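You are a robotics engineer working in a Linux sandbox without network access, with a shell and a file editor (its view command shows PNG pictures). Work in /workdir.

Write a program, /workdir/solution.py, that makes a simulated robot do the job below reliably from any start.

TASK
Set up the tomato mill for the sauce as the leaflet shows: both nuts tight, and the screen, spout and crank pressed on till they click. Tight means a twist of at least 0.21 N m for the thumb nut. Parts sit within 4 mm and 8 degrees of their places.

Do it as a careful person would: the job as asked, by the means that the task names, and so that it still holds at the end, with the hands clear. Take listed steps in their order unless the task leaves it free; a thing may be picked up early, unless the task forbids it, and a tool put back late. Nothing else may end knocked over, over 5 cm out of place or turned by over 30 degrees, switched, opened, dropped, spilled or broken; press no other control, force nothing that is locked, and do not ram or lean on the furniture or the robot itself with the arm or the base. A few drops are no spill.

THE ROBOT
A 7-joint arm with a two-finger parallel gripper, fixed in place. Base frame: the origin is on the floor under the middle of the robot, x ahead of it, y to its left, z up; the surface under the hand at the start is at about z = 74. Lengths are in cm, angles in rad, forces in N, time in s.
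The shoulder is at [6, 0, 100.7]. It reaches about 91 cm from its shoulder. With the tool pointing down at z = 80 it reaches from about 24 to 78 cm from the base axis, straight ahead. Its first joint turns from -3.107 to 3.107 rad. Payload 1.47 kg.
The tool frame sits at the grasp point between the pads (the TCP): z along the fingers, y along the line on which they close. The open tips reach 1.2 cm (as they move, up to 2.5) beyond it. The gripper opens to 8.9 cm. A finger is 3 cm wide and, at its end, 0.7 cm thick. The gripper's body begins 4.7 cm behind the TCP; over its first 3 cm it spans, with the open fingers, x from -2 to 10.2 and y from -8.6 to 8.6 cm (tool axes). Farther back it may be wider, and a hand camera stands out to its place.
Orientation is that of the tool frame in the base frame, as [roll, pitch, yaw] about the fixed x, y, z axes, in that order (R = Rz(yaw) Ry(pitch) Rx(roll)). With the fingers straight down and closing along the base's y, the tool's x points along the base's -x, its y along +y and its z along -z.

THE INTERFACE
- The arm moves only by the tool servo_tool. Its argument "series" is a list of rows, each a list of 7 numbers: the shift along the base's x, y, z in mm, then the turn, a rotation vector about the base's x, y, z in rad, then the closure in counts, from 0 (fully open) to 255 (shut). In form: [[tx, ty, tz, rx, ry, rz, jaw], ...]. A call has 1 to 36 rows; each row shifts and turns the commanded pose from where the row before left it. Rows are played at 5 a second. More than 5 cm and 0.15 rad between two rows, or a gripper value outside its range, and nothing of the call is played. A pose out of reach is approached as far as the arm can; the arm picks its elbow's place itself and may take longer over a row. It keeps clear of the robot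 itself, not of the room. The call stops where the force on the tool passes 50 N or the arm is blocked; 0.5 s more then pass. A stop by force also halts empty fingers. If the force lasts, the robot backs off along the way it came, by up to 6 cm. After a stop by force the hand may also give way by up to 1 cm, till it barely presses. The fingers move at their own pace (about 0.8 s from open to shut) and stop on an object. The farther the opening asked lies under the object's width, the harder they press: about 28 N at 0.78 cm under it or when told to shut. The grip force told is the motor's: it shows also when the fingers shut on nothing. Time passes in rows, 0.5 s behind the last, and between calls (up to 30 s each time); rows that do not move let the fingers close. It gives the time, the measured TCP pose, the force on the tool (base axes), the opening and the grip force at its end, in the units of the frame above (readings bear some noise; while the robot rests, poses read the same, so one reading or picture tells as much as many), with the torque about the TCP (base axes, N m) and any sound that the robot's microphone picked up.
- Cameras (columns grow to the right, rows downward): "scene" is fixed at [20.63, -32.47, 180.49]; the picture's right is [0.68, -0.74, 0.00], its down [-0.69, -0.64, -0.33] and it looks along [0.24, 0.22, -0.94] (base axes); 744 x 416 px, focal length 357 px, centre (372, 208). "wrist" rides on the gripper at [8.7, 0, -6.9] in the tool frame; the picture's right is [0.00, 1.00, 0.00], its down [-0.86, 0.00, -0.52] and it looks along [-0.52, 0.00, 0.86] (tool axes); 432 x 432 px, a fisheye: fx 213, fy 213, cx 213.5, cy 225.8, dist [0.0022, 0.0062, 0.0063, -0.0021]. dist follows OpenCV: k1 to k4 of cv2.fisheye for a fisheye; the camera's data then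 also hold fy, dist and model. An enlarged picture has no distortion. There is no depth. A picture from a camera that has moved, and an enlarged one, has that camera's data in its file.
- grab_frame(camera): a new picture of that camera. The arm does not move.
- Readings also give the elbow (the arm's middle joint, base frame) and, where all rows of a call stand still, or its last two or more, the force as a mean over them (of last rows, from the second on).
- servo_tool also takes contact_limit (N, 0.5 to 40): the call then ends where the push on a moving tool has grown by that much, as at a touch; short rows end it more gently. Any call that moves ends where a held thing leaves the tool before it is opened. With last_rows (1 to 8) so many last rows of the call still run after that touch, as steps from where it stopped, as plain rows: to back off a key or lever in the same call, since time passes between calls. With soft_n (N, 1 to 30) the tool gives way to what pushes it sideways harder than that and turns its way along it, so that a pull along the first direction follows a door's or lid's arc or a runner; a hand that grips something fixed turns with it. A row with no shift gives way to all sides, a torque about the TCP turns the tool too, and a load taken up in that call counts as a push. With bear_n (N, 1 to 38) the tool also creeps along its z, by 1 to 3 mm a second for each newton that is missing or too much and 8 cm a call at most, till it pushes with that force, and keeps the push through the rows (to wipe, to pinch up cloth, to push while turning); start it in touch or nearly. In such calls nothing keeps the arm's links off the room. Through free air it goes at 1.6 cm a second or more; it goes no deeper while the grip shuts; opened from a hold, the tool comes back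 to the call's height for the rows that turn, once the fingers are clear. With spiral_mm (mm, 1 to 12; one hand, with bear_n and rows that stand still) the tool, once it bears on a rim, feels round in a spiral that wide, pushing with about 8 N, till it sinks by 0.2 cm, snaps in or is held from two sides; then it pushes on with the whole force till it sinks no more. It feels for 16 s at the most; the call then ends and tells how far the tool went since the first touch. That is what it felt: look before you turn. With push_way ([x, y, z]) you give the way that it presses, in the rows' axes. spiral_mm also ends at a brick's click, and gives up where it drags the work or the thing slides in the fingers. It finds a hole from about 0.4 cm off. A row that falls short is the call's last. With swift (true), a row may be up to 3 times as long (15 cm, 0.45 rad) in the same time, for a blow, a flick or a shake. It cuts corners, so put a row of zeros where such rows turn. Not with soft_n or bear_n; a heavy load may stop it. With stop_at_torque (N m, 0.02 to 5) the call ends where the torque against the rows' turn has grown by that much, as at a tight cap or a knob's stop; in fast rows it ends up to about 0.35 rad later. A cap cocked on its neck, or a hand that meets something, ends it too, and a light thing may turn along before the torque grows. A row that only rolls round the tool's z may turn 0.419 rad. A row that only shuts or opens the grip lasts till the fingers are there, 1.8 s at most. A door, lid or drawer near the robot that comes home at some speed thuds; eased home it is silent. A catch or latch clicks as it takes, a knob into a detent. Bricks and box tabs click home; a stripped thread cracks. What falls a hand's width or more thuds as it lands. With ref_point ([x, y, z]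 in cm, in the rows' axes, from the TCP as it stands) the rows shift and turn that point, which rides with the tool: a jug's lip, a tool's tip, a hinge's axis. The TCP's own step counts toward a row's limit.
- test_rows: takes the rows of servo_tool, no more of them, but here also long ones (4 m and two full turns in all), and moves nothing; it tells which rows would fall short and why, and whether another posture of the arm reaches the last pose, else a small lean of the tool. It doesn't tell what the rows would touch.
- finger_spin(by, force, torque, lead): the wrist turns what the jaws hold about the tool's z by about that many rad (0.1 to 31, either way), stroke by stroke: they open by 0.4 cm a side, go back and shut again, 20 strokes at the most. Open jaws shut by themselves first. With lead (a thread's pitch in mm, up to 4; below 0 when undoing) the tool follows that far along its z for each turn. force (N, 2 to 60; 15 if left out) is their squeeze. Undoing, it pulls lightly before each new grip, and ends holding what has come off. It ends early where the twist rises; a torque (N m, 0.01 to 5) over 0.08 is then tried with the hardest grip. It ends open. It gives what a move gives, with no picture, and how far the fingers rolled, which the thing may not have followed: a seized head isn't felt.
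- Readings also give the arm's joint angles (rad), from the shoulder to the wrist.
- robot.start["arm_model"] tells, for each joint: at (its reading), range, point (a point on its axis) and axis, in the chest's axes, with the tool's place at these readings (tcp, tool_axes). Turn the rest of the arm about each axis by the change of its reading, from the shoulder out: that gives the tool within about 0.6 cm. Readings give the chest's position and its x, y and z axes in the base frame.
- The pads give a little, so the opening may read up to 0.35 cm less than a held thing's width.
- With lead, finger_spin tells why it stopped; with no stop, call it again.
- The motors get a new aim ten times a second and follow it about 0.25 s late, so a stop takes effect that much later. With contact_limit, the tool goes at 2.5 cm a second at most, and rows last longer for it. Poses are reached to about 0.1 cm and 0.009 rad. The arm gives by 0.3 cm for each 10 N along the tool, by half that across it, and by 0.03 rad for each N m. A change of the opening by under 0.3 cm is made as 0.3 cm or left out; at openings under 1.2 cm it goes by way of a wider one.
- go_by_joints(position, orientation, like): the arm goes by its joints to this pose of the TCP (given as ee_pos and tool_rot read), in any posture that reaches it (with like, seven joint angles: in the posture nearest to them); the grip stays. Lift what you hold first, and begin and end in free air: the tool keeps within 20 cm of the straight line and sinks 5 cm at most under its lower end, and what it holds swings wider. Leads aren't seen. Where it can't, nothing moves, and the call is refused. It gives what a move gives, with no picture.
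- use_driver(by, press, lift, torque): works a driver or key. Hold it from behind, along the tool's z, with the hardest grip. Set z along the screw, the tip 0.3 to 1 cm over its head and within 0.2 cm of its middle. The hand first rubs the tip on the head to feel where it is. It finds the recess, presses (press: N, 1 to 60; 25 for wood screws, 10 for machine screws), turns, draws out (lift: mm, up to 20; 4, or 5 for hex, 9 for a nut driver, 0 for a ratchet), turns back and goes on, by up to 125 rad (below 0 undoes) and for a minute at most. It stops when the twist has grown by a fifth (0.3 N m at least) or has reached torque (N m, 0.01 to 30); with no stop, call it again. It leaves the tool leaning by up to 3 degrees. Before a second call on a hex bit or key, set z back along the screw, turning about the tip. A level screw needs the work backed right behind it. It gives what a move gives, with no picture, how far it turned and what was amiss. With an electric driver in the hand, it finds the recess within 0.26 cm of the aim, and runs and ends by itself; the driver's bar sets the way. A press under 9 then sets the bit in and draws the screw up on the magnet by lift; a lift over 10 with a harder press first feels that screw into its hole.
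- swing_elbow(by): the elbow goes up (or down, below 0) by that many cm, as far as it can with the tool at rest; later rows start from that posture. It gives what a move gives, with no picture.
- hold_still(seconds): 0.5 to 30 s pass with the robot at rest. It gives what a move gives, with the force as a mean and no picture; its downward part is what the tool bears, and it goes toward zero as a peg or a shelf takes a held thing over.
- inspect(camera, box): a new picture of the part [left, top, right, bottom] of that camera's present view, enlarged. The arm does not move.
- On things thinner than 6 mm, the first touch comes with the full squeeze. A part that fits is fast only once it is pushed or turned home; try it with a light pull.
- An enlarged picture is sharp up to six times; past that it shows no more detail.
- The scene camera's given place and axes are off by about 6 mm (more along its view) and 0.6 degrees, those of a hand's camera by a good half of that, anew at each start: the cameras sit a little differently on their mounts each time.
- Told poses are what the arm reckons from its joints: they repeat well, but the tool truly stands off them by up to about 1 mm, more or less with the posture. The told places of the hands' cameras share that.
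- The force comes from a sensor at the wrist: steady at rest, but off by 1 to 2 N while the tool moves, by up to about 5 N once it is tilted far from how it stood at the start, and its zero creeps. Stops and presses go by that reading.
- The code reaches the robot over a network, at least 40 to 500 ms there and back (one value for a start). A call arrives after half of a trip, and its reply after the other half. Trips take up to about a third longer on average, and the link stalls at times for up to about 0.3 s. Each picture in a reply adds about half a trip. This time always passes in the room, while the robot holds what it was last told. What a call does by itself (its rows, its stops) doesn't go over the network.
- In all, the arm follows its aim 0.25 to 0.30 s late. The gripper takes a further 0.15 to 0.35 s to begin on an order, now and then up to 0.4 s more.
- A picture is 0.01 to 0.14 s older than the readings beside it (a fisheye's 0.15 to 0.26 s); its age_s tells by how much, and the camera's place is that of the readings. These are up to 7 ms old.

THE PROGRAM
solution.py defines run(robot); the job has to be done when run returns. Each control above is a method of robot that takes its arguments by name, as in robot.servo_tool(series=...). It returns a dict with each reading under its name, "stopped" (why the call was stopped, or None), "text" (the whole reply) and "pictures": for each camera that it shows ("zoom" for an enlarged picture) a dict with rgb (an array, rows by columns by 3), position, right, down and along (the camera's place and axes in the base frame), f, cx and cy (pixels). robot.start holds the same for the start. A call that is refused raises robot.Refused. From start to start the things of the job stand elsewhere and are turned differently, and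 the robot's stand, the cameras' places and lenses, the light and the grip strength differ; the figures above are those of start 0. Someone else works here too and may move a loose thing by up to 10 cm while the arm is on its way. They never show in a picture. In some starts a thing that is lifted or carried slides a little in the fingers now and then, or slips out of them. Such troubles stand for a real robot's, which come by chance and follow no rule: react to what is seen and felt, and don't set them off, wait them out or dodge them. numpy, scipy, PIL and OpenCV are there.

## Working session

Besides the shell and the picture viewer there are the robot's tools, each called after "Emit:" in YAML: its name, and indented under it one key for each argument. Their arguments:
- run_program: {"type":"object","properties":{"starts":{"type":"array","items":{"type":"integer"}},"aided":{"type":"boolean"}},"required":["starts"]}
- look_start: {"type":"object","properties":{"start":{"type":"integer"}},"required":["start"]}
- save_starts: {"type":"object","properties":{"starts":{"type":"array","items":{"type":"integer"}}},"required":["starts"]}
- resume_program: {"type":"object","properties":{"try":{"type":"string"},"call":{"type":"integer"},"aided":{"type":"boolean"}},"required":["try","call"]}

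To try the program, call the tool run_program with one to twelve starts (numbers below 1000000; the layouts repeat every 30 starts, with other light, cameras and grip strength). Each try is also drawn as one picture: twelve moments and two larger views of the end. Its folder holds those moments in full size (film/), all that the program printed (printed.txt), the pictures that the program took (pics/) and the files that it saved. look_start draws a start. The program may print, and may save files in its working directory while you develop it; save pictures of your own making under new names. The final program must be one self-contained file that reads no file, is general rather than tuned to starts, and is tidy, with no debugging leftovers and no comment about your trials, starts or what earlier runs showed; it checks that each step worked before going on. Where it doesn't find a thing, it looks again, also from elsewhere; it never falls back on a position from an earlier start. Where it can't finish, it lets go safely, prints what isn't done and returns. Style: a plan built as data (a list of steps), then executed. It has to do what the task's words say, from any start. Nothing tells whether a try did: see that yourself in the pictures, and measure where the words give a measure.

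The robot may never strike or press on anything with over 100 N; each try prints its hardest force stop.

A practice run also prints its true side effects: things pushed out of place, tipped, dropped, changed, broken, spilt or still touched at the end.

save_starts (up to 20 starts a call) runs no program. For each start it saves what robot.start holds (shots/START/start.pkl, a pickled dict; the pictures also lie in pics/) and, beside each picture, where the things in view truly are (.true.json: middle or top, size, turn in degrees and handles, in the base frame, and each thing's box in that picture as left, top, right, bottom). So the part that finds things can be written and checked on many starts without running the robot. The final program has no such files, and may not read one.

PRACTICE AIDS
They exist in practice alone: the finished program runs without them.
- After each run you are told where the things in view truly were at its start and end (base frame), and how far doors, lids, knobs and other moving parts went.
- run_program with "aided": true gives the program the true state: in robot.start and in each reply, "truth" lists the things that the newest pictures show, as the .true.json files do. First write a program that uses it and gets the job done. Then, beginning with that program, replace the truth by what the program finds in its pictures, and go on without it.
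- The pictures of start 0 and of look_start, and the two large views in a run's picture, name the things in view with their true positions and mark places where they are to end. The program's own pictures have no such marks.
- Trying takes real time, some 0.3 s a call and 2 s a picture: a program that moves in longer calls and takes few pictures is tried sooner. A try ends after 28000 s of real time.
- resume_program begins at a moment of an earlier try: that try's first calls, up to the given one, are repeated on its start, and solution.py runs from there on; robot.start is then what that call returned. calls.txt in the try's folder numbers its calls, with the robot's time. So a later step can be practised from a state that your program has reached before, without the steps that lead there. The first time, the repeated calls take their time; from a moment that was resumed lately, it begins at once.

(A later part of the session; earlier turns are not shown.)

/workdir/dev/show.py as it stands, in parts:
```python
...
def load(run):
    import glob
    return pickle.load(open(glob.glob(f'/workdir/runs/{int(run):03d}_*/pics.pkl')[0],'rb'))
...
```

```bash
cd /workdir/dev; cat src/0_head.py src/1_geom.py src/2_models.py
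```

```text
"""Sets up the tomato mill as its leaflet shows.

Every part is found by matching a model of its edges to pictures from the hand camera, gripped,
measured again in the fingers, brought to its seat under a force limit and checked there.
Lengths are in cm, angles in rad, forces in N. A pose is a 4 x 4 matrix.
"""
from dataclasses import dataclass, field
from itertools import product

import cv2
import numpy as np
from scipy.spatial import cKDTree
from scipy.spatial.transform import Rotation

EX, EY, EZ = np.eye(3)
TABLE = 74.0
# ---------------------------------------------------------------- geometry

def unit(v):
    v = np.asarray(v, float)
    return v / np.linalg.norm(v, axis=-1, keepdims=True)


def cross(a, b):
    return np.array([a[1] * b[2] - a[2] * b[1], a[2] * b[0] - a[0] * b[2], a[0] * b[1] - a[1] * b[0]])


def across(axis):
    u = unit(cross(axis, (0.3, 0.5, 0.8)))
    return u, cross(axis, u)


def turn(vector):
    return cv2.Rodrigues(np.array(vector, float))[0]


def turn_of(matrix):
    return Rotation.from_matrix(matrix).as_rotvec()


def wrap(angle):
    return (angle + np.pi) % (2 * np.pi) - np.pi


def frame(place=(0, 0, 0), axes=None):
    pose = np.eye(4)
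    pose[:3, 3] = place
    if axes is not None:
        pose[:3, :3] = axes
    return pose


def upright(x, y, z, yaw=0.0):
    return frame((x, y, z), turn(EZ * yaw))


def inverse(pose):
    return frame(-pose[:3, :3].T @ pose[:3, 3], pose[:3, :3].T)


def carry(pose, points):
    return np.asarray(points, float) @ pose[:3, :3].T + pose[:3, 3]


def shifted(pose, shift):
    return frame(pose[:3, 3] + shift, pose[:3, :3])


def heading(pose):
    return np.arctan2(pose[1, 0], pose[0, 0])


def twist(step):
    return frame(step[:3], turn(step[3:]))


def twist_of(pose):
    return np.r_[pose[:3, 3], turn_of(pose[:3, :3])]


class Shape:
    """A body of turned surfaces and blocks, which knows the edges that it shows to an eye."""

    def __init__(self):
        self.cones, self.blocks, self.rims, self.flanks, self.bars, self.curves = [], [], [], [], [], []

    def lathe(self, origin, axis, profile):
        """Profile rows: (along, radius, marks); 'o' draws the circle, '-' the flank to the next row."""
        origin, axis = np.array(origin, float), np.array(axis, float)
        for i, (t, r, marks) in enumerate(profile):
            if "o" in marks:
                self.rims.append((origin + t * axis, axis, r))
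            if i + 1 < len(profile):
                cone = (origin, axis, t, r, *profile[i + 1][:2])
                self.cones.append(cone)
                if "-" in marks:
                    self.flanks.append(cone)
        return self

    def block(self, low, high, faces=""):
        """Faces whose borders are drawn: X, Y, Z for the high side, x, y, z for the low one."""
        ends = np.array([low, high], float)
        self.blocks.append(ends)
        for face in faces:
            k = "xyz".index(face.lower())
            corners = np.empty((4, 3))
            corners[:, k] = ends[int(face.isupper()), k]
            corners[:, (k + 1) % 3] = ends[[0, 1, 1, 0], (k + 1) % 3]
            corners[:, (k + 2) % 3] = ends[[0, 0, 1, 1], (k + 2) % 3]
            self.bars += [(corners[i], corners[i - 1]) for i in range(4)]
        return self

    @property
    def length(self):
        """Of all its edges together."""
        return (sum(2 * np.pi * r for _, _, r in self.rims) + sum(2 * abs(cone[4] - cone[2]) for cone in self.flanks)
                + sum(np.linalg.norm(b - a) for a, b in self.bars) + sum(length for _, length in self.curves))

    def skin(self, gap=0.4):
        """Points all over the surface."""
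        def steps(a, b):
            return np.linspace(a, b, int(abs(b - a) / gap) + 2)

        points = []
        for origin, axis, t0, r0, t1, r1 in self.cones:
            u, v = across(axis)
            for s in np.linspace(0, 1, int(np.hypot(t1 - t0, r1 - r0) / gap) + 2):
                r = r0 + s * (r1 - r0)
                a = np.linspace(0, 2 * np.pi, int(2 * np.pi * r / gap) + 3)[1:, None]
                points.append(origin + (t0 + s * (t1 - t0)) * axis + r * (np.cos(a) * u + np.sin(a) * v))
        for low, high in self.blocks:
            grid = np.stack(np.meshgrid(*map(steps, low, high)), -1).reshape(-1, 3)
            points.append(grid[((grid == low) | (grid == high)).any(1)])
        return np.vstack(points)

    def edges(self, eye, gap):
        """Points on the edges that the body itself leaves in view, and their tangents."""
        points, tangents, nudges = [], [], []

        def spread(length, least):
            count = max(least, int(length / gap))
            return (np.arange(count)[:, None] + 0.5) / count

        def line(a, b, nudge):
            s = spread(np.linalg.norm(b - a), 2)
            points.append(a + s * (b - a))
            tangents.append(unit(b - a) + 0 * s)
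            nudges.append(nudge + 0 * s)

        for centre, axis, r in self.rims:
            u, v = across(axis)
            a = 2 * np.pi * spread(2 * np.pi * r, 10)
            points.append(centre + r * (np.cos(a) * u + np.sin(a) * v))
            tangents.append(np.cos(a) * v - np.sin(a) * u)
            nudges.append(0 * points[-1])
        for origin, axis, t0, r0, t1, r1 in self.flanks:
            height = (eye - origin) @ axis
            out = eye - origin - height * axis
            away = np.linalg.norm(out) + 1e-6
            cos = (r0 + (r1 - r0) / (t1 - t0) * (height - t0)) / away
            for side in (-1, 1):
                c = np.clip(cos, -1, 1)
                radial = (c * out + side * np.sqrt(1 - c * c) * cross(axis, out)) / away
                nudge = radial * (0.04 if abs(cos) < 1 else -0.3)
                line(origin + t0 * axis + r0 * radial, origin + t1 * axis + r1 * radial, nudge)
        for a, b in self.bars:
            line(a, b, np.zeros(3))
        for curve, length in self.curves:
            s = spread(length, 12)[:, 0]
            points.append(curve(s))
            tangents.append(unit(curve(s + 1e-4) - points[-1]))
            nudges.append(0 * points[-1])
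        points, tangents = np.vstack(points), np.vstack(tangents)
        seen = ~self.hides(points + np.vstack(nudges), eye)
        return points[seen], tangents[seen]

    def hides(self, points, eye, margin=0.0):
        """Which of the points this body hides from the eye."""
        far = np.linalg.norm(eye - points, axis=1)
        way = (eye - points) / far[:, None]
        hidden = np.zeros(len(points), bool)
        with np.errstate(divide="ignore", invalid="ignore"):
            for low, high in self.blocks:
                a, b = (low - margin - points) / way, (high + margin - points) / way
                enter, leave = np.minimum(a, b).max(1), np.maximum(a, b).min(1)
                hidden |= (leave - np.maximum(enter, 0) > 0.03) & (enter < far)
            for origin, axis, t0, r0, t1, r1 in self.cones:
                h, dh = (points - origin) @ axis, way @ axis
                p, d = points - origin - np.outer(h, axis), way - np.outer(dh, axis)
                if abs(t1 - t0) < 1e-6:
                    s = (t0 - h) / dh
                    r = np.linalg.norm(p + s[:, None] * d, axis=1)
                    hidden |= (s > 0.03) & (s < far) & (r > min(r0, r1)) & (r < max(r0, r1) + margin)
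                    continue
                slope = (r1 - r0) / (t1 - t0)
                r, dr = r0 + margin + slope * (h - t0), slope * dh
                a, b, c = (d * d).sum(1) - dr * dr, (p * d).sum(1) - r * dr, (p * p).sum(1) - r * r
                root = np.sqrt(b * b - a * c)
                for s in ((-b - root) / a, (root - b) / a):
                    t = h + s * dh
                    hidden |= (s > 0.03) & (s < far) & (t > min(t0, t1)) & (t < max(t0, t1))
        return hidden
# ---------------------------------------------------------------- the things
# Parts that go on the mill's axis have x along it, toward the bowls. The others have z up.

ORIGIN = (0, 0, 0)


def base_shape():
    shape = Shape().block((-4.97, -6.17, 0), (22.76, 6.17, 1.19), "Z").block((-2.29, -7.29, 8.4), (2.29, 7.29, 9.0), "Z")
    shape.lathe(ORIGIN, EZ, [(1.2, 3.05, ""), (1.45, 3.05, "o"), (2.4, 1.73, "-"), (8.4, 1.73, "")])
    for side in (-1, 1):
        shape.lathe((0, 5.8 * side, 0), EZ, [(9.0, 0.28, "-"), (10.97, 0.28, "o"), (10.97, 0, "")])
        for x in (-3.8, 21.6):
            shape.lathe((x, 5.0 * side, 0), EZ, [(1.2, 0.39, ""), (1.5, 0.39, "o"), (1.5, 0, "")])
    for x, r in ((8.7, 4.28), (18.3, 2.56)):
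        shape.lathe((x, 0, 0), EZ, [(1.2, r + 0.42, ""), (1.7, r + 0.42, ""), (1.7, r, ""), (1.21, r, "o")])
    return shape


def housing_shape():
    shape = Shape().block((-2.38, -7.39, -3.5), (2.38, 7.39, -2.92), "Z")
    for side in (-1, 1):
        shape.lathe((0, 5.8 * side, 0), EZ, [(-2.91, 0.38, "o")])
    shape.lathe(ORIGIN, EX, [(-4.4, 0.6, ""), (-6.2, 0.6, ""), (-6.2, 1.29, "o-"), (-4.4, 1.29, ""), (-4.4, 2.9, "o-"),
                             (4.0, 2.9, "o"), (4.0, 2.6, "o"), (3.6, 2.42, ""), (-3.9, 2.42, ""), (-3.9, 0.6, "")])
    return shape.lathe(ORIGIN, EZ, [(1.6, 2.4, "-"), (5.2, 2.4, "o"), (5.2, 2.11, "o"), (2.0, 2.11, "")])


def worm_shape():
    def flight(offset):
        def curve(s):
            t, a = 0.6 + 14.4 * s, 14.4 * np.pi * s
            r = np.interp(t, (7.24, 15.4), (2.33, 1.04))
            return np.column_stack([t + offset, r * np.cos(a), r * np.sin(a)])
        return curve, 80

    shape = Shape().lathe(ORIGIN, EX, [(-6.6, 0, ""), (-6.6, 0.4, "o"), (-6.45, 0.5, "-"), (0, 0.5, ""), (0, 2.33, "o"),
                                       (0.3, 2.33, "o"), (0.3, 2.2, ""), (7.24, 2.2, ""), (15.4, 0.9, ""),
                                       (15.4, 0.84, "-"), (16.4, 0.61, "o"), (16.4, 0, "")])
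    shape.curves += [flight(-0.13), flight(0.13)]
    return shape


def crank_shape():
    shape = Shape().block((-1.8, -0.7, -7.47), (-1.36, 0.7, -1.0), "yY")
    shape.lathe(ORIGIN, EX, [(-1.4, 0, ""), (-1.4, 0.55, ""), (-0.2, 0.55, ""), (0, 0.73, "o"), (0, 1.2, "o-"),
                             (-2.0, 1.2, "o"), (-2.0, 0, "")])
    return shape.lathe((0, 0, -7), EX, [(-1.8, 0.8, ""), (-2.4, 1.1, "-"), (-7.0, 1.1, ""), (-7.6, 0.8, "o"), (-7.6, 0, "")])


def pot_shape(r):
    return Shape().lathe(ORIGIN, EZ, [(0, 0, ""), (0, r - 0.52, "o-"), (1.6, r, "-"), (4.96, r, "o"), (4.96, r - 0.3, "o"),
                                      (1.6, r - 0.3, ""), (0.3, r - 0.8, ""), (0.3, 0, "")])


def holder_shape(length, breadth, cradles):
    shape = Shape().block((-length / 2, -breadth / 2, 0), (length / 2, breadth / 2, 0.65), "Z")
    for x, y, thick, wide, top in cradles:
        shape.block((x - thick / 2, y - wide / 2, 0.65), (x + thick / 2, y + wide / 2, top))
    return shape


SHAPES = {
    "base": base_shape(),
    "housing": housing_shape(),
    "worm": worm_shape(),
    "crank": crank_shape(),
    "bowl": pot_shape(4.5),
    "cup": pot_shape(2.8),
    "screen": Shape().lathe(ORIGIN, EX, [(10.8, 1.1, ""), (1.5, 2.5, ""), (1.5, 2.95, ""), (0, 3.07, "o"), (0, 3.4, "o-"),
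                                         (1.6, 3.4, "o"), (1.6, 2.77, "-"), (10.8, 1.4, "o-"), (12.4, 1.39, "o"),
                                         (12.4, 1.08, "o"), (10.8, 1.08, "")]),
    "spout": Shape().lathe(ORIGIN, EX, [(1.5, 1.0, ""), (1.5, 1.42, ""), (0, 1.53, "o"), (0, 1.8, "o"), (0.3, 1.8, "o-"),
                                        (0.9, 1.8, "o-"), (4.2, 1.8, "o"), (4.2, 1.0, ""), (1.5, 1.0, "")]),
    "bush": Shape().lathe(ORIGIN, EX, [(-0.55, 0.58, ""), (-0.75, 0.74, "o"), (-0.75, 1.1, "o-"), (0.75, 1.1, "o"),
                                       (0.75, 0.74, "o"), (0.55, 0.58, ""), (-0.55, 0.58, "")]),
    "hopper": Shape().lathe(ORIGIN, EZ, [(0, 1.68, "o"), (0, 2.0, ""), (1.6, 2.0, ""), (1.6, 2.6, ""), (5.55, 6.0, "o-"),
                                         (7.4, 6.0, "o"), (7.4, 5.64, "o"), (5.6, 5.64, ""), (1.8, 2.3, ""),
                                         (1.8, 1.68, "o"), (0, 1.68, "")]),
    "pusher": Shape().lathe(ORIGIN, EZ, [(0, 0, ""), (0, 1.43, "o-"), (2.4, 1.43, ""), (2.4, 2.1, "o"), (3.0, 2.1, "o"),
                                         (3.0, 1.19, "-"), (10.3, 1.19, ""), (10.82, 0.9, "o"), (10.82, 0, "")]),
    "nut": Shape().lathe(ORIGIN, EZ, [(0, 0.33, ""), (0, 1.0, ""), (0.5, 1.0, ""), (0.5, 1.35, "o-"), (1.8, 1.35, ""),
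                                      (2.0, 1.22, "o"), (2.0, 0.33, "o"), (0, 0.33, "")]),
    "rack": holder_shape(25, 15.9, [(-9.4, 4.55, 0.8, 1.8, 4.72), (0.6, 4.55, 0.8, 5.1, 3.75), (-10.7, -3.95, 0.8, 6.6, 3.2),
                                    (0.1, -3.95, 0.8, 3.3, 4.25), (5.2, -3.95, 0.8, 4.1, 4.03), (8.2, -3.95, 0.8, 4.1, 4.03)]),
    "rest": holder_shape(17, 10, [(6.2, 0, 1.2, 2.8, 2.4), (0.6, 3.5, 1.2, 3.0, 2.4), (-1.6, -3.5, 0.9, 2.8, 2.4),
                                  (-5.2, -3.5, 0.9, 2.8, 2.4)]),
}
SKINS = {kind: shape.skin() for kind, shape in SHAPES.items()}

# Where parts lie on their holders.
CRADLED = {
    "rack": {"worm": frame((-5.4, 4.55, 4.98)), "screen": frame((-11.5, -3.95, 5.1), turn(EY * 0.012)),
             "spout": frame((4.6, -3.95, 5.0))},
    "rest": {"crank": frame((1.4, 3.5, 3.05), turn(EX * -1.56)), "bush": frame((6.2, 0, 2.98))},
}


# ---------------------------------------------------------------- the hand

WIDEST = 8.88


def tip_reach(width):
    """How far the fingertips stand beyond the TCP; they swing on links."""
    return np.sqrt(5.5 ** 2 - (width / 2 - 0.89) ** 2) - 3.0


def hand_shape(width):
    tip, half = tip_reach(width), width / 2
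    shape = Shape().block((-2, -5.3, -10), (2, 5.3, -4.7)).block((-4.5, -5.3, -24), (4.5, 5.3, -10))
    shape.block((-5.2, -1.7, -10.8), (-2, 1.7, -6.8))
    for side in (-1, 1):
        for x, inner, outer, back, front in ((1.5, 0, 0.75, 4.0, 0), (0.9, 0.3, 1.4, 4.0, 1.2), (0.9, 0.3, 2.3, 5.5, 2.8),
                                             (1.1, 0.3, 3.5, 7.5, 4.5), (1.1, 0, 4.6, 11, 6.5)):
            ys = sorted((side * (half + inner), side * (half + outer)))
            shape.block((-x, ys[0], tip - back), (x, ys[1], tip - front))
    return shape


CAMERA_BLOCKS = [np.array([(7.3, -1.8, -10.5), (12, 1.8, -5.0)]), np.array([(2, -1, -14), (9, 1, -8)])]


def hand_room(tool, width, cloud, most=3.0):
    """The least distance from the hand and its camera to the points or the table."""
    blocks = np.array(hand_shape(width).blocks + CAMERA_BLOCKS)
    middle, half = blocks.mean(1), (blocks[:, 1] - blocks[:, 0]) / 2
    room = (carry(tool, middle)[:, 2] - half @ abs(tool[2, :3])).min() - TABLE
    points = carry(inverse(tool), cloud)
    points = points[((points > blocks[:, 0].min(0) - most) & (points < blocks[:, 1].max(0) + most)).all(1)]
    for m, h in zip(middle, half):
        out = abs(points - m) - h
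        out = out[out.max(1) < most]
        if len(out):
            room = min(room, (np.linalg.norm(np.maximum(out, 0), axis=1) + np.minimum(out.max(1), 0)).min())
    return min(room, most)
```

```bash
cd /workdir/dev; cat src/3_see.py; cat build.py lib0.py t1.py
```

```text
# ---------------------------------------------------------------- seeing

class Picture:
    """A picture with its camera's pose. `fix` corrects the told pose, in the camera's own frame."""

    def __init__(self, data, fix=np.eye(4), hand=None):
        self.rgb = data["rgb"].astype(np.float32)
        self.told = frame(data["position"], np.column_stack([data["right"], data["down"], data["along"]]))
        self.pose = self.told @ fix
        self.focus = np.array([data["f"], data.get("fy", data["f"])])
        self.centre = np.array([data["cx"], data["cy"]])
        self.dist = data.get("dist") if data.get("model") == "fisheye" else None
        self.size = np.array(self.rgb.shape[1::-1])
        self.screens = [hand] if hand else []
        self.cache = {}

    @property
    def eye(self):
        return self.pose[:3, 3]

    def project(self, points):
        """Pixels of points in the base frame; those behind the camera land far outside."""
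        local = (points - self.eye) @ self.pose[:3, :3]
        flat = local[..., :2] / np.maximum(local[..., 2:], 1e-3)
        if self.dist is not None:
            r = np.maximum(np.linalg.norm(flat, axis=-1, keepdims=True), 1e-9)
            angle = np.arctan(r)
            flat = flat / r * angle * np.polyval([*self.dist[::-1], 1], angle ** 2)
        return flat * self.focus + self.centre

    def holds(self, pixels, margin=3):
        return ((pixels > margin) & (pixels < self.size - 1 - margin)).all(-1)

    def scale(self, point):
        """Pixels to the cm near that point."""
        u, v = across(unit(point - self.eye))
        a, b = self.project(point + 0.01 * np.array([u, v])) - self.project(point)
        return 100 * np.sqrt(abs(a[0] * b[1] - a[1] * b[0]))

    def blurred(self, sigma):
        key = "blur", round(max(sigma, 0.7) * 3) / 3
        if key not in self.cache:
            self.cache[key] = cv2.GaussianBlur(self.rgb, (0, 0), key[1])
        return self.cache[key]

    def edge_map(self, sigma):
        """For eight directions, how surely an edge runs across that direction near each pixel."""
        key = "edges", round(2 * np.log2(max(sigma, 0.7))) / 2
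        if key not in self.cache:
            sigma = 2 ** key[1]
            image = self.blurred(0.6 * sigma)
            gx, gy = (cv2.Sobel(image, -1, *d, ksize=1) * max(1, 0.5 * sigma) / 2 for d in ((1, 0), (0, 1)))
            light = image.mean(2) + 25
            maps = np.array([contrast(gx * np.cos(a) + gy * np.sin(a)) / light for a in np.arange(8) * np.pi / 8])
            maps = sureness(np.maximum(maps - 1.5 * np.roll(maps, 4, 0), 0)).astype(np.float32)
            self.cache[key] = np.array([cv2.GaussianBlur(m, (0, 0), 0.5 * sigma) - 0.6 * cv2.GaussianBlur(m, (0, 0), 4 * sigma)
                                        for m in maps])
        return self.cache[key]

    def outline(self, bodies, gap, screens=()):
        """The visible edge points of (kind, pose) bodies, and their normals in the picture."""
        points, tangents = [], []
        for body in bodies:
            kind, pose = body
            p, t = SHAPES[kind].edges(carry(inverse(pose), self.eye), gap)
            p, t = carry(pose, p), t @ pose[:3, :3].T
            seen = self.clear(p, [other for other in (*bodies, *screens) if other is not body])
            points.append(p[seen])
            tangents.append(t[seen])
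        points, tangents = np.vstack(points), np.vstack(tangents)
        along = unit(self.project(points + 0.01 * tangents) - self.project(points) + 1e-9)
        return points, along[:, ::-1] * (-1, 1)

    def clear(self, points, screens):
        seen = np.ones(len(points), bool)
        for shape, pose, margin in [(SHAPES[k], p, 0.0) for k, p in screens] + [(s, p, 0.1) for s, p in self.screens]:
            back = inverse(pose)
            seen[seen] = ~shape.hides(carry(back, points[seen]), carry(back, self.eye), margin)
        return seen

    def edge_offsets(self, pixels, normals, reach):
        """The four strongest edges along each normal: how far off they lie and how sure they are."""
        image = self.blurred(reach / 12)
        steps = np.arange(-np.ceil(reach) - 1, np.ceil(reach) + 1.1, 0.5)
        strip = 0
        for side in (-2, 0, 2):
            at = ((pixels + side * normals[:, ::-1] * (1, -1))[:, None] + steps[:, None] * normals[:, None]).astype(np.float32)
            strip = strip + cv2.remap(image, at, None, cv2.INTER_LINEAR, borderMode=cv2.BORDER_REPLICATE) / 3
        slope = contrast(strip[:, 2:] - strip[:, :-2])
        before, here, after = slope[:, :-2], slope[:, 1:-1], slope[:, 2:]
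        peak = (here > before) & (here >= after)
        offsets = steps[2:-2] + peak * 0.25 * (after - before) / np.maximum(2 * here - before - after, 1e-6)
        strength = peak * here / (strip[:, 2:-2].mean(2) + 25)
        best = np.argsort(-strength, 1)[:, :4]
        return np.take_along_axis(offsets, best, 1), sureness(np.take_along_axis(strength, best, 1))


def contrast(change):
    """The size of a change of colour, with hue counting more than brightness."""
    grey = change.mean(-1)
    return np.sqrt(grey ** 2 + 6 * ((change - grey[..., None]) ** 2).mean(-1))


def sureness(strength):
    return strength ** 2 / (strength ** 2 + 0.04 ** 2)


@dataclass
class Match:
    """A fitted pose, the share of its edges that were met, and the camera's correction."""
    pose: np.ndarray
    share: float
    fix: np.ndarray = field(default_factory=lambda: np.eye(4))


def fit(members, pose, pictures, slack, pivot=None, reaches=(0.3, 0.15, 0.08), screens=(), camera_slack=None):
    """Moves a rigid group of (kind, pose in the group) until its edges lie on those of the pictures.

    `slack` tells how far it may shift along and turn about the axes of `pivot`; with `camera_slack`
    the camera's mounting is fitted too.
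    """
    pivot = frame(pose[:3, 3]) if pivot is None else pivot
    slack = np.r_[slack, np.zeros(6) if camera_slack is None else camera_slack]
    free = np.flatnonzero(slack)
    lenses = [picture.pose for picture in pictures]
    x, share = np.zeros(12), 0.0

    def moved(step):
        return pivot @ twist(step[:6]) @ inverse(pivot)

    for reach in reaches:
        rows, offsets, weights, widths = [], [], [], []
        bodies = [(kind, moved(x) @ pose @ place) for kind, place in members]
        for picture, lens in zip(pictures, lenses):
            picture.pose = lens @ twist(x[6:])
            scale = picture.scale(bodies[0][1][:3, 3])
            points, normals = picture.outline(bodies, max(5 / scale, 0.1), screens)
            pixels = picture.project(points)
            inside = picture.holds(pixels)
            if inside.sum() < 8:
                continue
            points, normals, pixels = points[inside], normals[inside], pixels[inside]
            motions = [(pivot if k < 6 else picture.pose, np.eye(6)[k % 6] * (1e-4 if k < 6 else -1e-4))
                       for k in free]
            rows.append(np.column_stack([((picture.project(carry(f @ twist(d) @ inverse(f), points)) - pixels) * normals).sum(1)
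                                         for f, d in motions]) / 1e-4)
            width = np.clip(reach * scale, 2.5, 30)
            o, w = picture.edge_offsets(pixels, normals, width)
            offsets.append(o)
            weights.append(w)
            widths.append(np.full((len(o), 1), width))
        if not rows:
            break
        rows, offsets, weights, widths = map(np.vstack, (rows, offsets, weights, widths))
        step, prior = np.zeros(len(free)), 1 / slack[free] ** 2
        for narrow in (0.6, 0.5, 0.4, 0.3, 0.3, 0.25):
            sigma = np.maximum(widths * narrow, 0.9)
            belief = weights * np.exp(-0.5 * ((offsets - (rows @ step)[:, None]) / sigma) ** 2)
            share = belief.max(1).mean()
            belief /= (belief.sum(1, keepdims=True) + 0.15) * 4 * sigma ** 2
            step = np.linalg.solve(rows.T @ (rows * belief.sum(1, keepdims=True)) + np.diag(prior),
                                   rows.T @ (belief * offsets).sum(1) - prior * x[free])
        x[free] += step
    for picture, lens in zip(pictures, lenses):
        picture.pose = lens
    return Match(moved(x) @ pose, share, twist(x[6:]))


def scan(members, poses, shifts, pictures, grain, screens=(), count=90):
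    """Edge scores, rows for the poses of a group and columns for shifts of them."""
    scores = np.zeros((len(poses), len(shifts)))
    middle = shifts.mean(0)
    length = sum(SHAPES[kind].length for kind, _ in members)
    for i, pose in enumerate(poses):
        total, seen = 0.0, 0.0
        bodies = [(kind, shifted(pose, middle) @ place) for kind, place in members]
        for picture in pictures:
            points, normals = picture.outline(bodies, length / count / 1.6, screens)
            bins = np.round(np.arctan2(normals[:, 1], normals[:, 0]) * 8 / np.pi).astype(int) % 8
            pixels = picture.project(points + (shifts - middle)[:, None])
            inside = picture.holds(pixels)
            u, v = np.moveaxis(np.round(pixels * inside[..., None]).astype(int), -1, 0)
            total = total + (picture.edge_map(grain * picture.scale(bodies[0][1][:3, 3]))[bins, v, u] * inside).sum(1)
            seen = seen + inside.sum(1)
        scores[i] = total / np.maximum(seen, 0.5 * count)
    return scores


def patch(centre, radius, step):
    """Level shifts on a grid that fill a disc."""
    line = np.arange(-(radius // step), radius // step + 1) * step
    grid = np.stack(np.meshgrid(line, line, [0.0]), -1).reshape(-1, 3)
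    return grid[np.linalg.norm(grid, axis=1) <= radius + 1e-6] + (centre[0], centre[1], 0)


def spun(pose, angle, about=None):
    """The pose turned round the vertical through its origin or through that point."""
    pivot = frame(pose[:3, 3] if about is None else about)
    return pivot @ upright(0, 0, 0, angle) @ inverse(pivot) @ pose


def tints(picture):
    """Log brightness, red over green and green over blue, all measured against the table top."""
    if "tints" not in picture.cache:
        log = np.log(picture.blurred(1.0) + 6)
        values = np.dstack([log.mean(2), log[..., 0] - log[..., 1], log[..., 1] - log[..., 2]])
        top = patch(picture.eye, 45, 1.5) + TABLE * EZ
        top = top[(np.hypot(top[:, 0], top[:, 1]) > 42) & picture.clear(top, ())]
        pixels = picture.project(top)
        u, v = pixels[picture.holds(pixels)].astype(int).T
        sample = values[v, u] if len(u) > 30 else values.reshape(-1, 3)
        warm = sample[:, 1] + sample[:, 2]
        picture.cache["tints"] = values - np.median(sample[(warm >= np.percentile(warm, 40)) & (warm <= np.percentile(warm, 85))], 0)
    return picture.cache["tints"]


TINTS = {
    "white": lambda light, red, yellow: (light > 0.0) & (red + yellow < -0.25),
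    "grey": lambda light, red, yellow: (light > -0.7) & (red + yellow < -0.2),
    "black": lambda light, red, yellow: (light < -0.15) & (red + yellow < -0.2),
    "beech": lambda light, red, yellow: (light > -0.1) & (red < -0.02) & (yellow > -0.2),
    "red": lambda light, red, yellow: red > 0.3,
}


def tinted(pictures, points, tint):
    """The share of views of the points, along their last axis but one, that show the tint."""
    hits, views = 0.0, 0.0
    for picture in pictures:
        pixels = picture.project(points)
        inside = picture.holds(pixels)
        u, v = np.moveaxis(np.round(pixels * inside[..., None]).astype(int), -1, 0)
        hits = hits + (TINTS[tint](*np.moveaxis(tints(picture)[v, u], -1, 0)) & inside).sum(-1)
        views = views + inside.sum(-1)
    return hits / np.maximum(views, 0.5 * points.shape[-2])


def ring(r, z, count=6):
    a = np.arange(count) * 2 * np.pi / count
    return np.column_stack([r * np.cos(a), r * np.sin(a), np.full(count, z)])


@dataclass
class Look:
    """How to search for a thing on the table: its tint at some of its points, and the search's grain."""
    tint: str
    spots: np.ndarray
    grain: float
    yaws: int = 1
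    middle: tuple = ORIGIN
    height: float = 0.0


LOOKS = {
    "base": Look("white", np.array([(x, y, 1.2) for x in (8, 13, 19) for y in (-4, 0, 4)]), 0.7, 90, (9, 0, 0)),
    "housing": Look("grey", np.array([(x, y, -2.9) for x in (-1.5, 1.5) for y in (-6.6, -5, 5, 6.6)]), 0.4, 60, height=3.5),
    "rack": Look("red", np.array([(x, 4.55, 5.5) for x in (-4, -2, 0, 2, 4, 6)]), 0.6, 90),
    "rest": Look("beech", np.array([(x, y, 0.65) for x, y in ((-7, 3), (-4, 3), (-4, 0.5), (4, 3), (4, -3), (7, -3), (7, 3))]), 0.5, 72),
    "bowl": Look("grey", ring(2.0, 4.9), 0.3),
    "cup": Look("grey", ring(1.2, 4.9), 0.25),
    "hopper": Look("white", ring(4.0, 7.0), 0.3),
    "pusher": Look("beech", np.vstack([ring(1.6, 3.0), ring(0.4, 10.8, 3)]), 0.25),
    "nut": Look("black", ring(0.8, 2.0), 0.2),
}


def seek(kind, members, places, pictures, screens=(), most=4):
    """The best distinct poses, with their scores, for a thing whose middle is at one of the places."""
    look = LOOKS[kind]
    middle = np.array(look.middle, float)
    stands = [upright(0, 0, TABLE + look.height, yaw) @ frame(-middle) for yaw in np.arange(look.yaws) * 2 * np.pi / look.yaws]
    _, tiles = np.unique(places // (24 * look.grain), axis=0, return_inverse=True)
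    found = []
    for stand in stands:
        colour = tinted(pictures, carry(stand, look.spots) + places[:, None], look.tint)
        for tile in np.unique(tiles[colour > 0.45]):
            chosen = (tiles == tile) & (colour > 0.45)
            scores = scan(members, [stand], places[chosen], pictures, look.grain, screens)[0] * (0.5 + 0.5 * colour[chosen])
            found.append((scores.max(), shifted(stand, places[chosen][scores.argmax()])))
    best = []
    for score, pose in sorted(found, key=lambda item: -item[0]):
        if all(np.linalg.norm(carry(pose, middle) - carry(other, middle)) > 2 or abs(wrap(heading(pose) - heading(other))) > 0.5
               for _, other in best):
            best.append((score, pose))
        if len(best) == most:
            break
    return best
import glob,sys,re
def source(final=False,extra=None):
    t='\n\n'.join(open(f).read().rstrip('\n')+'\n' for f in sorted(glob.glob('/workdir/dev/src/[0-8]*.py')))
    if final: return ''.join(l for l in t.splitlines(True) if '#DBG' not in l)
    for f in sorted(glob.glob('/workdir/dev/src/9*.py')): t+='\n\n'+open(f).read()
    if extra: t+='\n\n'+open(extra).read()
    return t
if __name__=='__main__':
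    a=sys.argv[1:]
    t=source(final='final' in a,extra=next((x for x in a if x.endswith('.py')),None))
    compile(t,'solution.py','exec'); open('/workdir/solution.py','w').write(t); open('/workdir/dev/sol.py','w').write(source())
import numpy as np, cv2, pickle, time
from scipy.spatial.transform import Rotation as Rot
def rotv(v): return Rot.from_rotvec(np.asarray(v,float)).as_matrix()
def vrot(R): return Rot.from_matrix(R).as_rotvec()
def down(az, lean=(0,0,0)):
    x=np.array([np.cos(az),np.sin(az),0]); z=np.array([0,0,-1.0])
    return rotv(lean)@np.column_stack([x,np.cross(z,x),z])
class Arm:
    def __init__(s,robot):
        s.r=robot; s.jaw=0; s.take(robot.start); s.pics=[]
        w=robot.start['pictures'].get('wrist')
        s.setcam(w if w else robot.grab_frame(camera='wrist')['pictures']['wrist'])
    def setcam(s,w):
        s.w=w; s.cR=s.R.T@np.column_stack([w['right'],w['down'],w['along']]); s.cp=s.R.T@(w['position']-s.p)
    def take(s,r):
        s.last=r; s.p=np.array(r['ee_pos']); s.R=Rot.from_euler('xyz',r['tool_rot']).as_matrix(); s.q=np.array(r['joint angles']); return r
    def rows(s,p,R,step=4.5,jaw=None):
        d=np.array(p)-s.p; w=vrot(R@s.R.T)
        n=max(1,int(np.ceil(max(np.linalg.norm(d)/step,np.linalg.norm(w)/0.14))))
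        if jaw is not None: s.jaw=jaw
        return [[*map(float,d*10/n),*map(float,w/n),s.jaw]]*n
    def move(s,p,R=None,step=4.5,jaw=None,**k):
        rows=s.rows(p,s.R if R is None else R,step,jaw)
        for i in range(0,len(rows),36):
            r=s.take(s.r.servo_tool(series=rows[i:i+36],**k))
            if r['stopped']: print('STOP',r['stopped']); break
        return r
    def go(s,p,R,like=None):
        k={} if like is None else {'like':[float(x) for x in like]}
        return s.take(s.r.go_by_joints(position=[float(x) for x in p],orientation=[float(x) for x in Rot.from_matrix(R).as_euler('xyz')],**k))
    def pix(s,P):
        c=s.cR.T@(s.R.T@(np.array(P)-s.p)-s.cp); r=np.hypot(c[0],c[1]); t=np.arctan2(r,c[2]); k=s.w['dist']
        td=t*(1+k[0]*t**2+k[1]*t**4+k[2]*t**6+k[3]*t**8)
        return np.array([s.w['cx']+s.w['f']*td*c[0]/r,s.w['cy']+s.w['fy']*td*c[1]/r]),np.linalg.norm(c)
    def zoom(s,P,rad,tag=''):
        u,d=s.pix(P); h=max(36,s.w['f']*np.arctan2(rad,d))
        b=[int(max(0,u[0]-h)),int(max(0,u[1]-h)),int(min(432,u[0]+h)),int(min(432,u[1]+h))]
        r=s.r.inspect(camera='wrist',box=b); z=dict(r['pictures']['zoom']); z.update(tp=s.p.copy(),tR=s.R.copy(),tag=tag,box=b,q=s.q.copy())
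        s.pics.append(z); return z,r
    def view(s,P,R,dist,elev=None):
        d=R@s.cR[:,2] if elev is None else elev
        return np.array(P)-d*dist-R@s.cp
    def dump(s): pickle.dump(s.pics,open('pics.pkl','wb'))
from sol import *
import pickle,json,time,sys
np.set_printoptions(precision=1,suppress=True,linewidth=170)
for i in range(0,30,int(sys.argv[1])):
    d=pickle.load(open(f'../shots/{i}/start.pkl','rb'))
    hand=frame(d['ee_pos'],Rotation.from_euler('xyz',d['tool_rot']).as_matrix())
    out=str(i)
    for pic in (Picture(d['pictures']['wrist'],hand=(hand_shape(8.88),hand)),Picture(d['pictures']['scene'])):
        t=time.time(); pl=patch((6,0),80,.8); pl=pl[(np.hypot(pl[:,0]-6,pl[:,1])>30)&(pl[:,0]>-10)]
        b=seek('base',[('base',np.eye(4))],pl,[pic],most=2)
        out+=' | '+' '.join(f'{s:.2f} {p[:2,3]} {np.degrees(heading(p)):.0f}' for s,p in b)+f' {time.time()-t:.0f}s'
    print(out,flush=True)
```

View /workdir/start0/pics/000_scene.png

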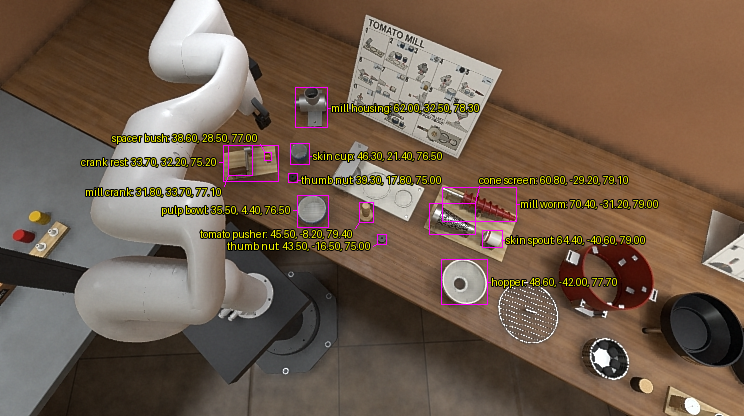

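View /workdir/start0/pics/000_wrist.png

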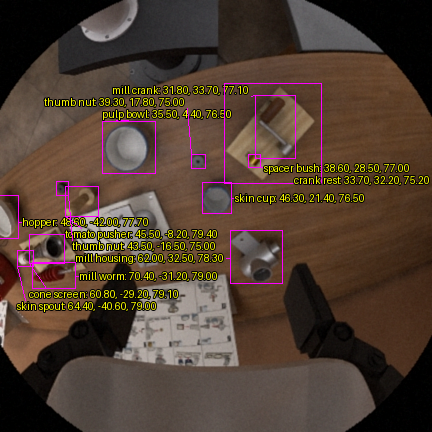

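```bash
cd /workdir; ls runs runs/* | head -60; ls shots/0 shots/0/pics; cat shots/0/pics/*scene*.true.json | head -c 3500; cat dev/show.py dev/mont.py
```

```text
runs:
003_start10
004_start0
005_start0
006_start0

runs/003_start10:
calls.txt
film
film.png
pics
printed.txt
solution.py

runs/004_start0:
calls.txt
film
film.png
pics
pics.pkl
printed.txt
solution.py

runs/005_start0:
calls.txt
film
film.png
pics
pics.pkl
printed.txt
solution.py

runs/006_start0:
calls.txt
film
film.png
pics
pics.pkl
printed.txt
solution.py
shots/0:
pics
start.pkl

shots/0/pics:
000_scene.json
000_scene.png
000_scene.true.json
000_wrist.json
000_wrist.png
000_wrist.true.json
{"time_s": 0.0, "things": [{"name": "mill housing", "centre": [62.0, 32.5, 78.3], "size": [8.7, 14.8, 10.2], "yaw": -45.0, "tilt": 90, "foot_top_z": [74.0, 82.7], "box": [295, 87, 327, 127]}, {"name": "mill worm", "centre": [70.4, -31.2, 79.0], "size": [4.7, 4.7, 23.0], "yaw": -20.0, "tilt": 90, "foot_top_z": [76.7, 81.3], "box": [442, 187, 516, 221]}, {"name": "spacer bush", "centre": [38.6, 28.5, 77.0], "size": [2.1, 2.2, 1.5], "yaw": -49.0, "tilt": 90, "foot_top_z": [75.9, 78.0], "box": [264, 152, 271, 160]}, {"name": "hopper", "centre": [48.6, -42.0, 77.7], "size": [11.8, 11.8, 7.4], "yaw": -75.0, "tilt": 0, "foot_top_z": [74.0, 81.4], "box": [441, 259, 487, 304]}, {"name": "tomato pusher", "centre": [45.5, -8.2, 79.4], "size": [4.2, 4.2, 10.8], "yaw": -68.0, "tilt": 0, "foot_top_z": [74.0, 84.8], "box": [359, 202, 373, 222]}, {"name": "pulp bowl", "centre": [35.5, 4.4, 76.5], "size": [9.0, 8.8, 5.0], "yaw": 66.0, "tilt": 0, "foot_top_z": [74.0, 79.0], "box": [297, 195, 328, 227]}, {"name": "skin cup", "centre": [46.3, 21.4, 76.5], "size": [5.6, 5.5, 5.0], "yaw": -98.0, "tilt": 0, "foot_top_z": [74.0, 79.0], "box":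 [290, 143, 309, 164]}, {"name": "thumb nut", "centre": [43.5, -16.5, 75.0], "size": [2.8, 2.8, 2.0], "yaw": -101.0, "tilt": 0, "foot_top_z": [74.0, 76.0], "box": [377, 234, 386, 244]}, {"name": "thumb nut", "centre": [39.3, 17.8, 75.0], "size": [2.8, 2.8, 2.0], "yaw": 63.0, "tilt": 0, "foot_top_z": [74.0, 76.0], "box": [288, 173, 297, 182]}, {"name": "cone screen", "centre": [60.8, -29.2, 79.1], "size": [6.6, 6.6, 12.4], "yaw": 81.0, "tilt": 91, "foot_top_z": [75.7, 82.4], "box": [429, 203, 475, 234]}, {"name": "skin spout", "centre": [64.4, -40.6, 79.0], "size": [3.5, 3.5, 4.2], "yaw": 96.0, "tilt": 90, "foot_top_z": [77.3, 80.7], "box": [482, 230, 502, 247]}, {"name": "mill crank", "centre": [31.8, 33.7, 77.1], "size": [9.3, 2.4, 7.6], "yaw": 53.0, "tilt": 90, "foot_top_z": [75.8, 78.3], "box": [228, 145, 252, 175]}, {"name": "crank rest", "centre": [33.7, 32.2, 75.2], "size": [17.0, 10.0, 2.4], "yaw": -37.0, "tilt": 0, "foot_top_z": [74.0, 76.4], "box": [223, 145, 278, 181]}]}import pickle,sys,cv2,numpy as np
from mont import mont
def load(run):
    import glob
    return pickle.load(open(glob.glob(f'/workdir/runs/{int(run):03d}_*/pics.pkl')[0],'rb'))
if __name__=='__main__':
    P=load(sys.argv[1]); cols=int(sys.argv[2]); sc=float(sys.argv[3]); ims=[]
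    for i,z in enumerate(P):
        if z['tag'] in sys.argv[4:] or str(i) in sys.argv[4:]:
            im=z['rgb'][:,:,::-1].copy(); cv2.putText(im,f"{i} {z['tag']}",(3,14),0,0.5,(0,255,255),1); ims.append(im)
    mont(ims,cols=cols,scale=sc)
import cv2,numpy as np,sys,glob,pickle
def mont(ims,out='/tmp/m0.png',cols=3,scale=1):
    h=max(i.shape[0] for i in ims); w=max(i.shape[1] for i in ims)
    ims=[cv2.copyMakeBorder(i,0,h-i.shape[0],0,w-i.shape[1],cv2.BORDER_CONSTANT) for i in ims]
    while len(ims)%cols: ims.append(np.zeros_like(ims[0]))
    m=np.vstack([np.hstack(ims[i:i+cols]) for i in range(0,len(ims),cols)])
    if scale!=1: m=cv2.resize(m,None,fx=scale,fy=scale,interpolation=cv2.INTER_AREA if scale<1 else cv2.INTER_CUBIC)
    cv2.imwrite(out,m)
if __name__=='__main__':
    cols=int(sys.argv[1]); sc=float(sys.argv[2])
    ims=[]
    for f in sys.argv[3:]:
        i=cv2.imread(f); cv2.putText(i,f.split('/')[-1][:-4],(3,14),0,0.45,(0,255,255),1); ims.append(i)
    mont(ims,cols=cols,scale=sc)
```

```bash
cd /workdir/dev; ls ../runs/003_start10/pics | grep png | tr '\n' ' '; python3 -c "
from show import load
for r in (4,5,6):
    P=load(r); print(r,[(i,z['tag']) for i,z in enumerate(P)])
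"
```

```text
000_scene.png 000_wrist.png 001_zoom.png 002_zoom.png 003_zoom.png 004_zoom.png 005_zoom.png 006_zoom.png 007_zoom.png 008_zoom.png 009_zoom.png 010_zoom.png 4 [(0, 'base'), (1, 'base'), (2, 'base'), (3, 'base'), (4, 'base'), (5, 'base'), (6, 'base')]
5 [(0, 'base'), (1, 'stand'), (2, 'base'), (3, 'stand'), (4, 'base'), (5, 'stand'), (6, 'base'), (7, 'stand'), (8, 'base'), (9, 'stand'), (10, 'base'), (11, 'stand'), (12, 'base'), (13, 'stand'), (14, 'housing'), (15, 'housing'), (16, 'housing'), (17, 'housing'), (18, 'housing'), (19, 'crank'), (20, 'bush'), (21, 'hub'), (22, 'crank'), (23, 'bush'), (24, 'hub'), (25, 'crank'), (26, 'bush'), (27, 'hub'), (28, 'crank'), (29, 'bush'), (30, 'hub'), (31, 'cup'), (32, 'nut'), (33, 'cup'), (34, 'nut'), (35, 'cup'), (36, 'nut'), (37, 'bowl'), (38, 'bowl'), (39, 'pusher'), (40, 'nut'), (41, 'hopper'), (42, 'hopper'), (43, 'rack'), (44, 'screen'), (45, 'spout'), (46, 'worm'), (47, 'rack'), (48, 'screen'), (49, 'spout'), (50, 'worm'), (51, 'rack'), (52, 'screen'), (53, 'spout'), (54, 'worm'), (55, 'rack'), (56, 'screen'), (57, 'spout'), (58, 'worm')]
6 [(0, 'fing'), (1, 'fing'), (2, 'fing'), (3, 'fing'), (4, 'fing'), (5, 'fing'), (6, 'fing'), (7, 'fing'), (8, 'fing'), (9, 'grip'), (10, 'grip'), (11, 'grip'), (12, 'grip'), (13, 'ring'), (14, 'ring'), (15, 'ring'), (16, 'ring'), (17, 'ring'), (18, 'ring'), (19, 'worm'), (20, 'worm'), (21, 'worm'), (22, 'worm'), (23, 'worm'), (24, 'worm')]
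```

```bash
cd /workdir/dev; python3 mont.py 2 1 ../runs/003_start10/pics/00[1-4]_zoom.png; cp /tmp/m0.png /tmp/m1.png; python3 show.py 5 4 0.9 1 7 14 16 19 22 32 36 39 41 43 47
```

```text
(no output)
```

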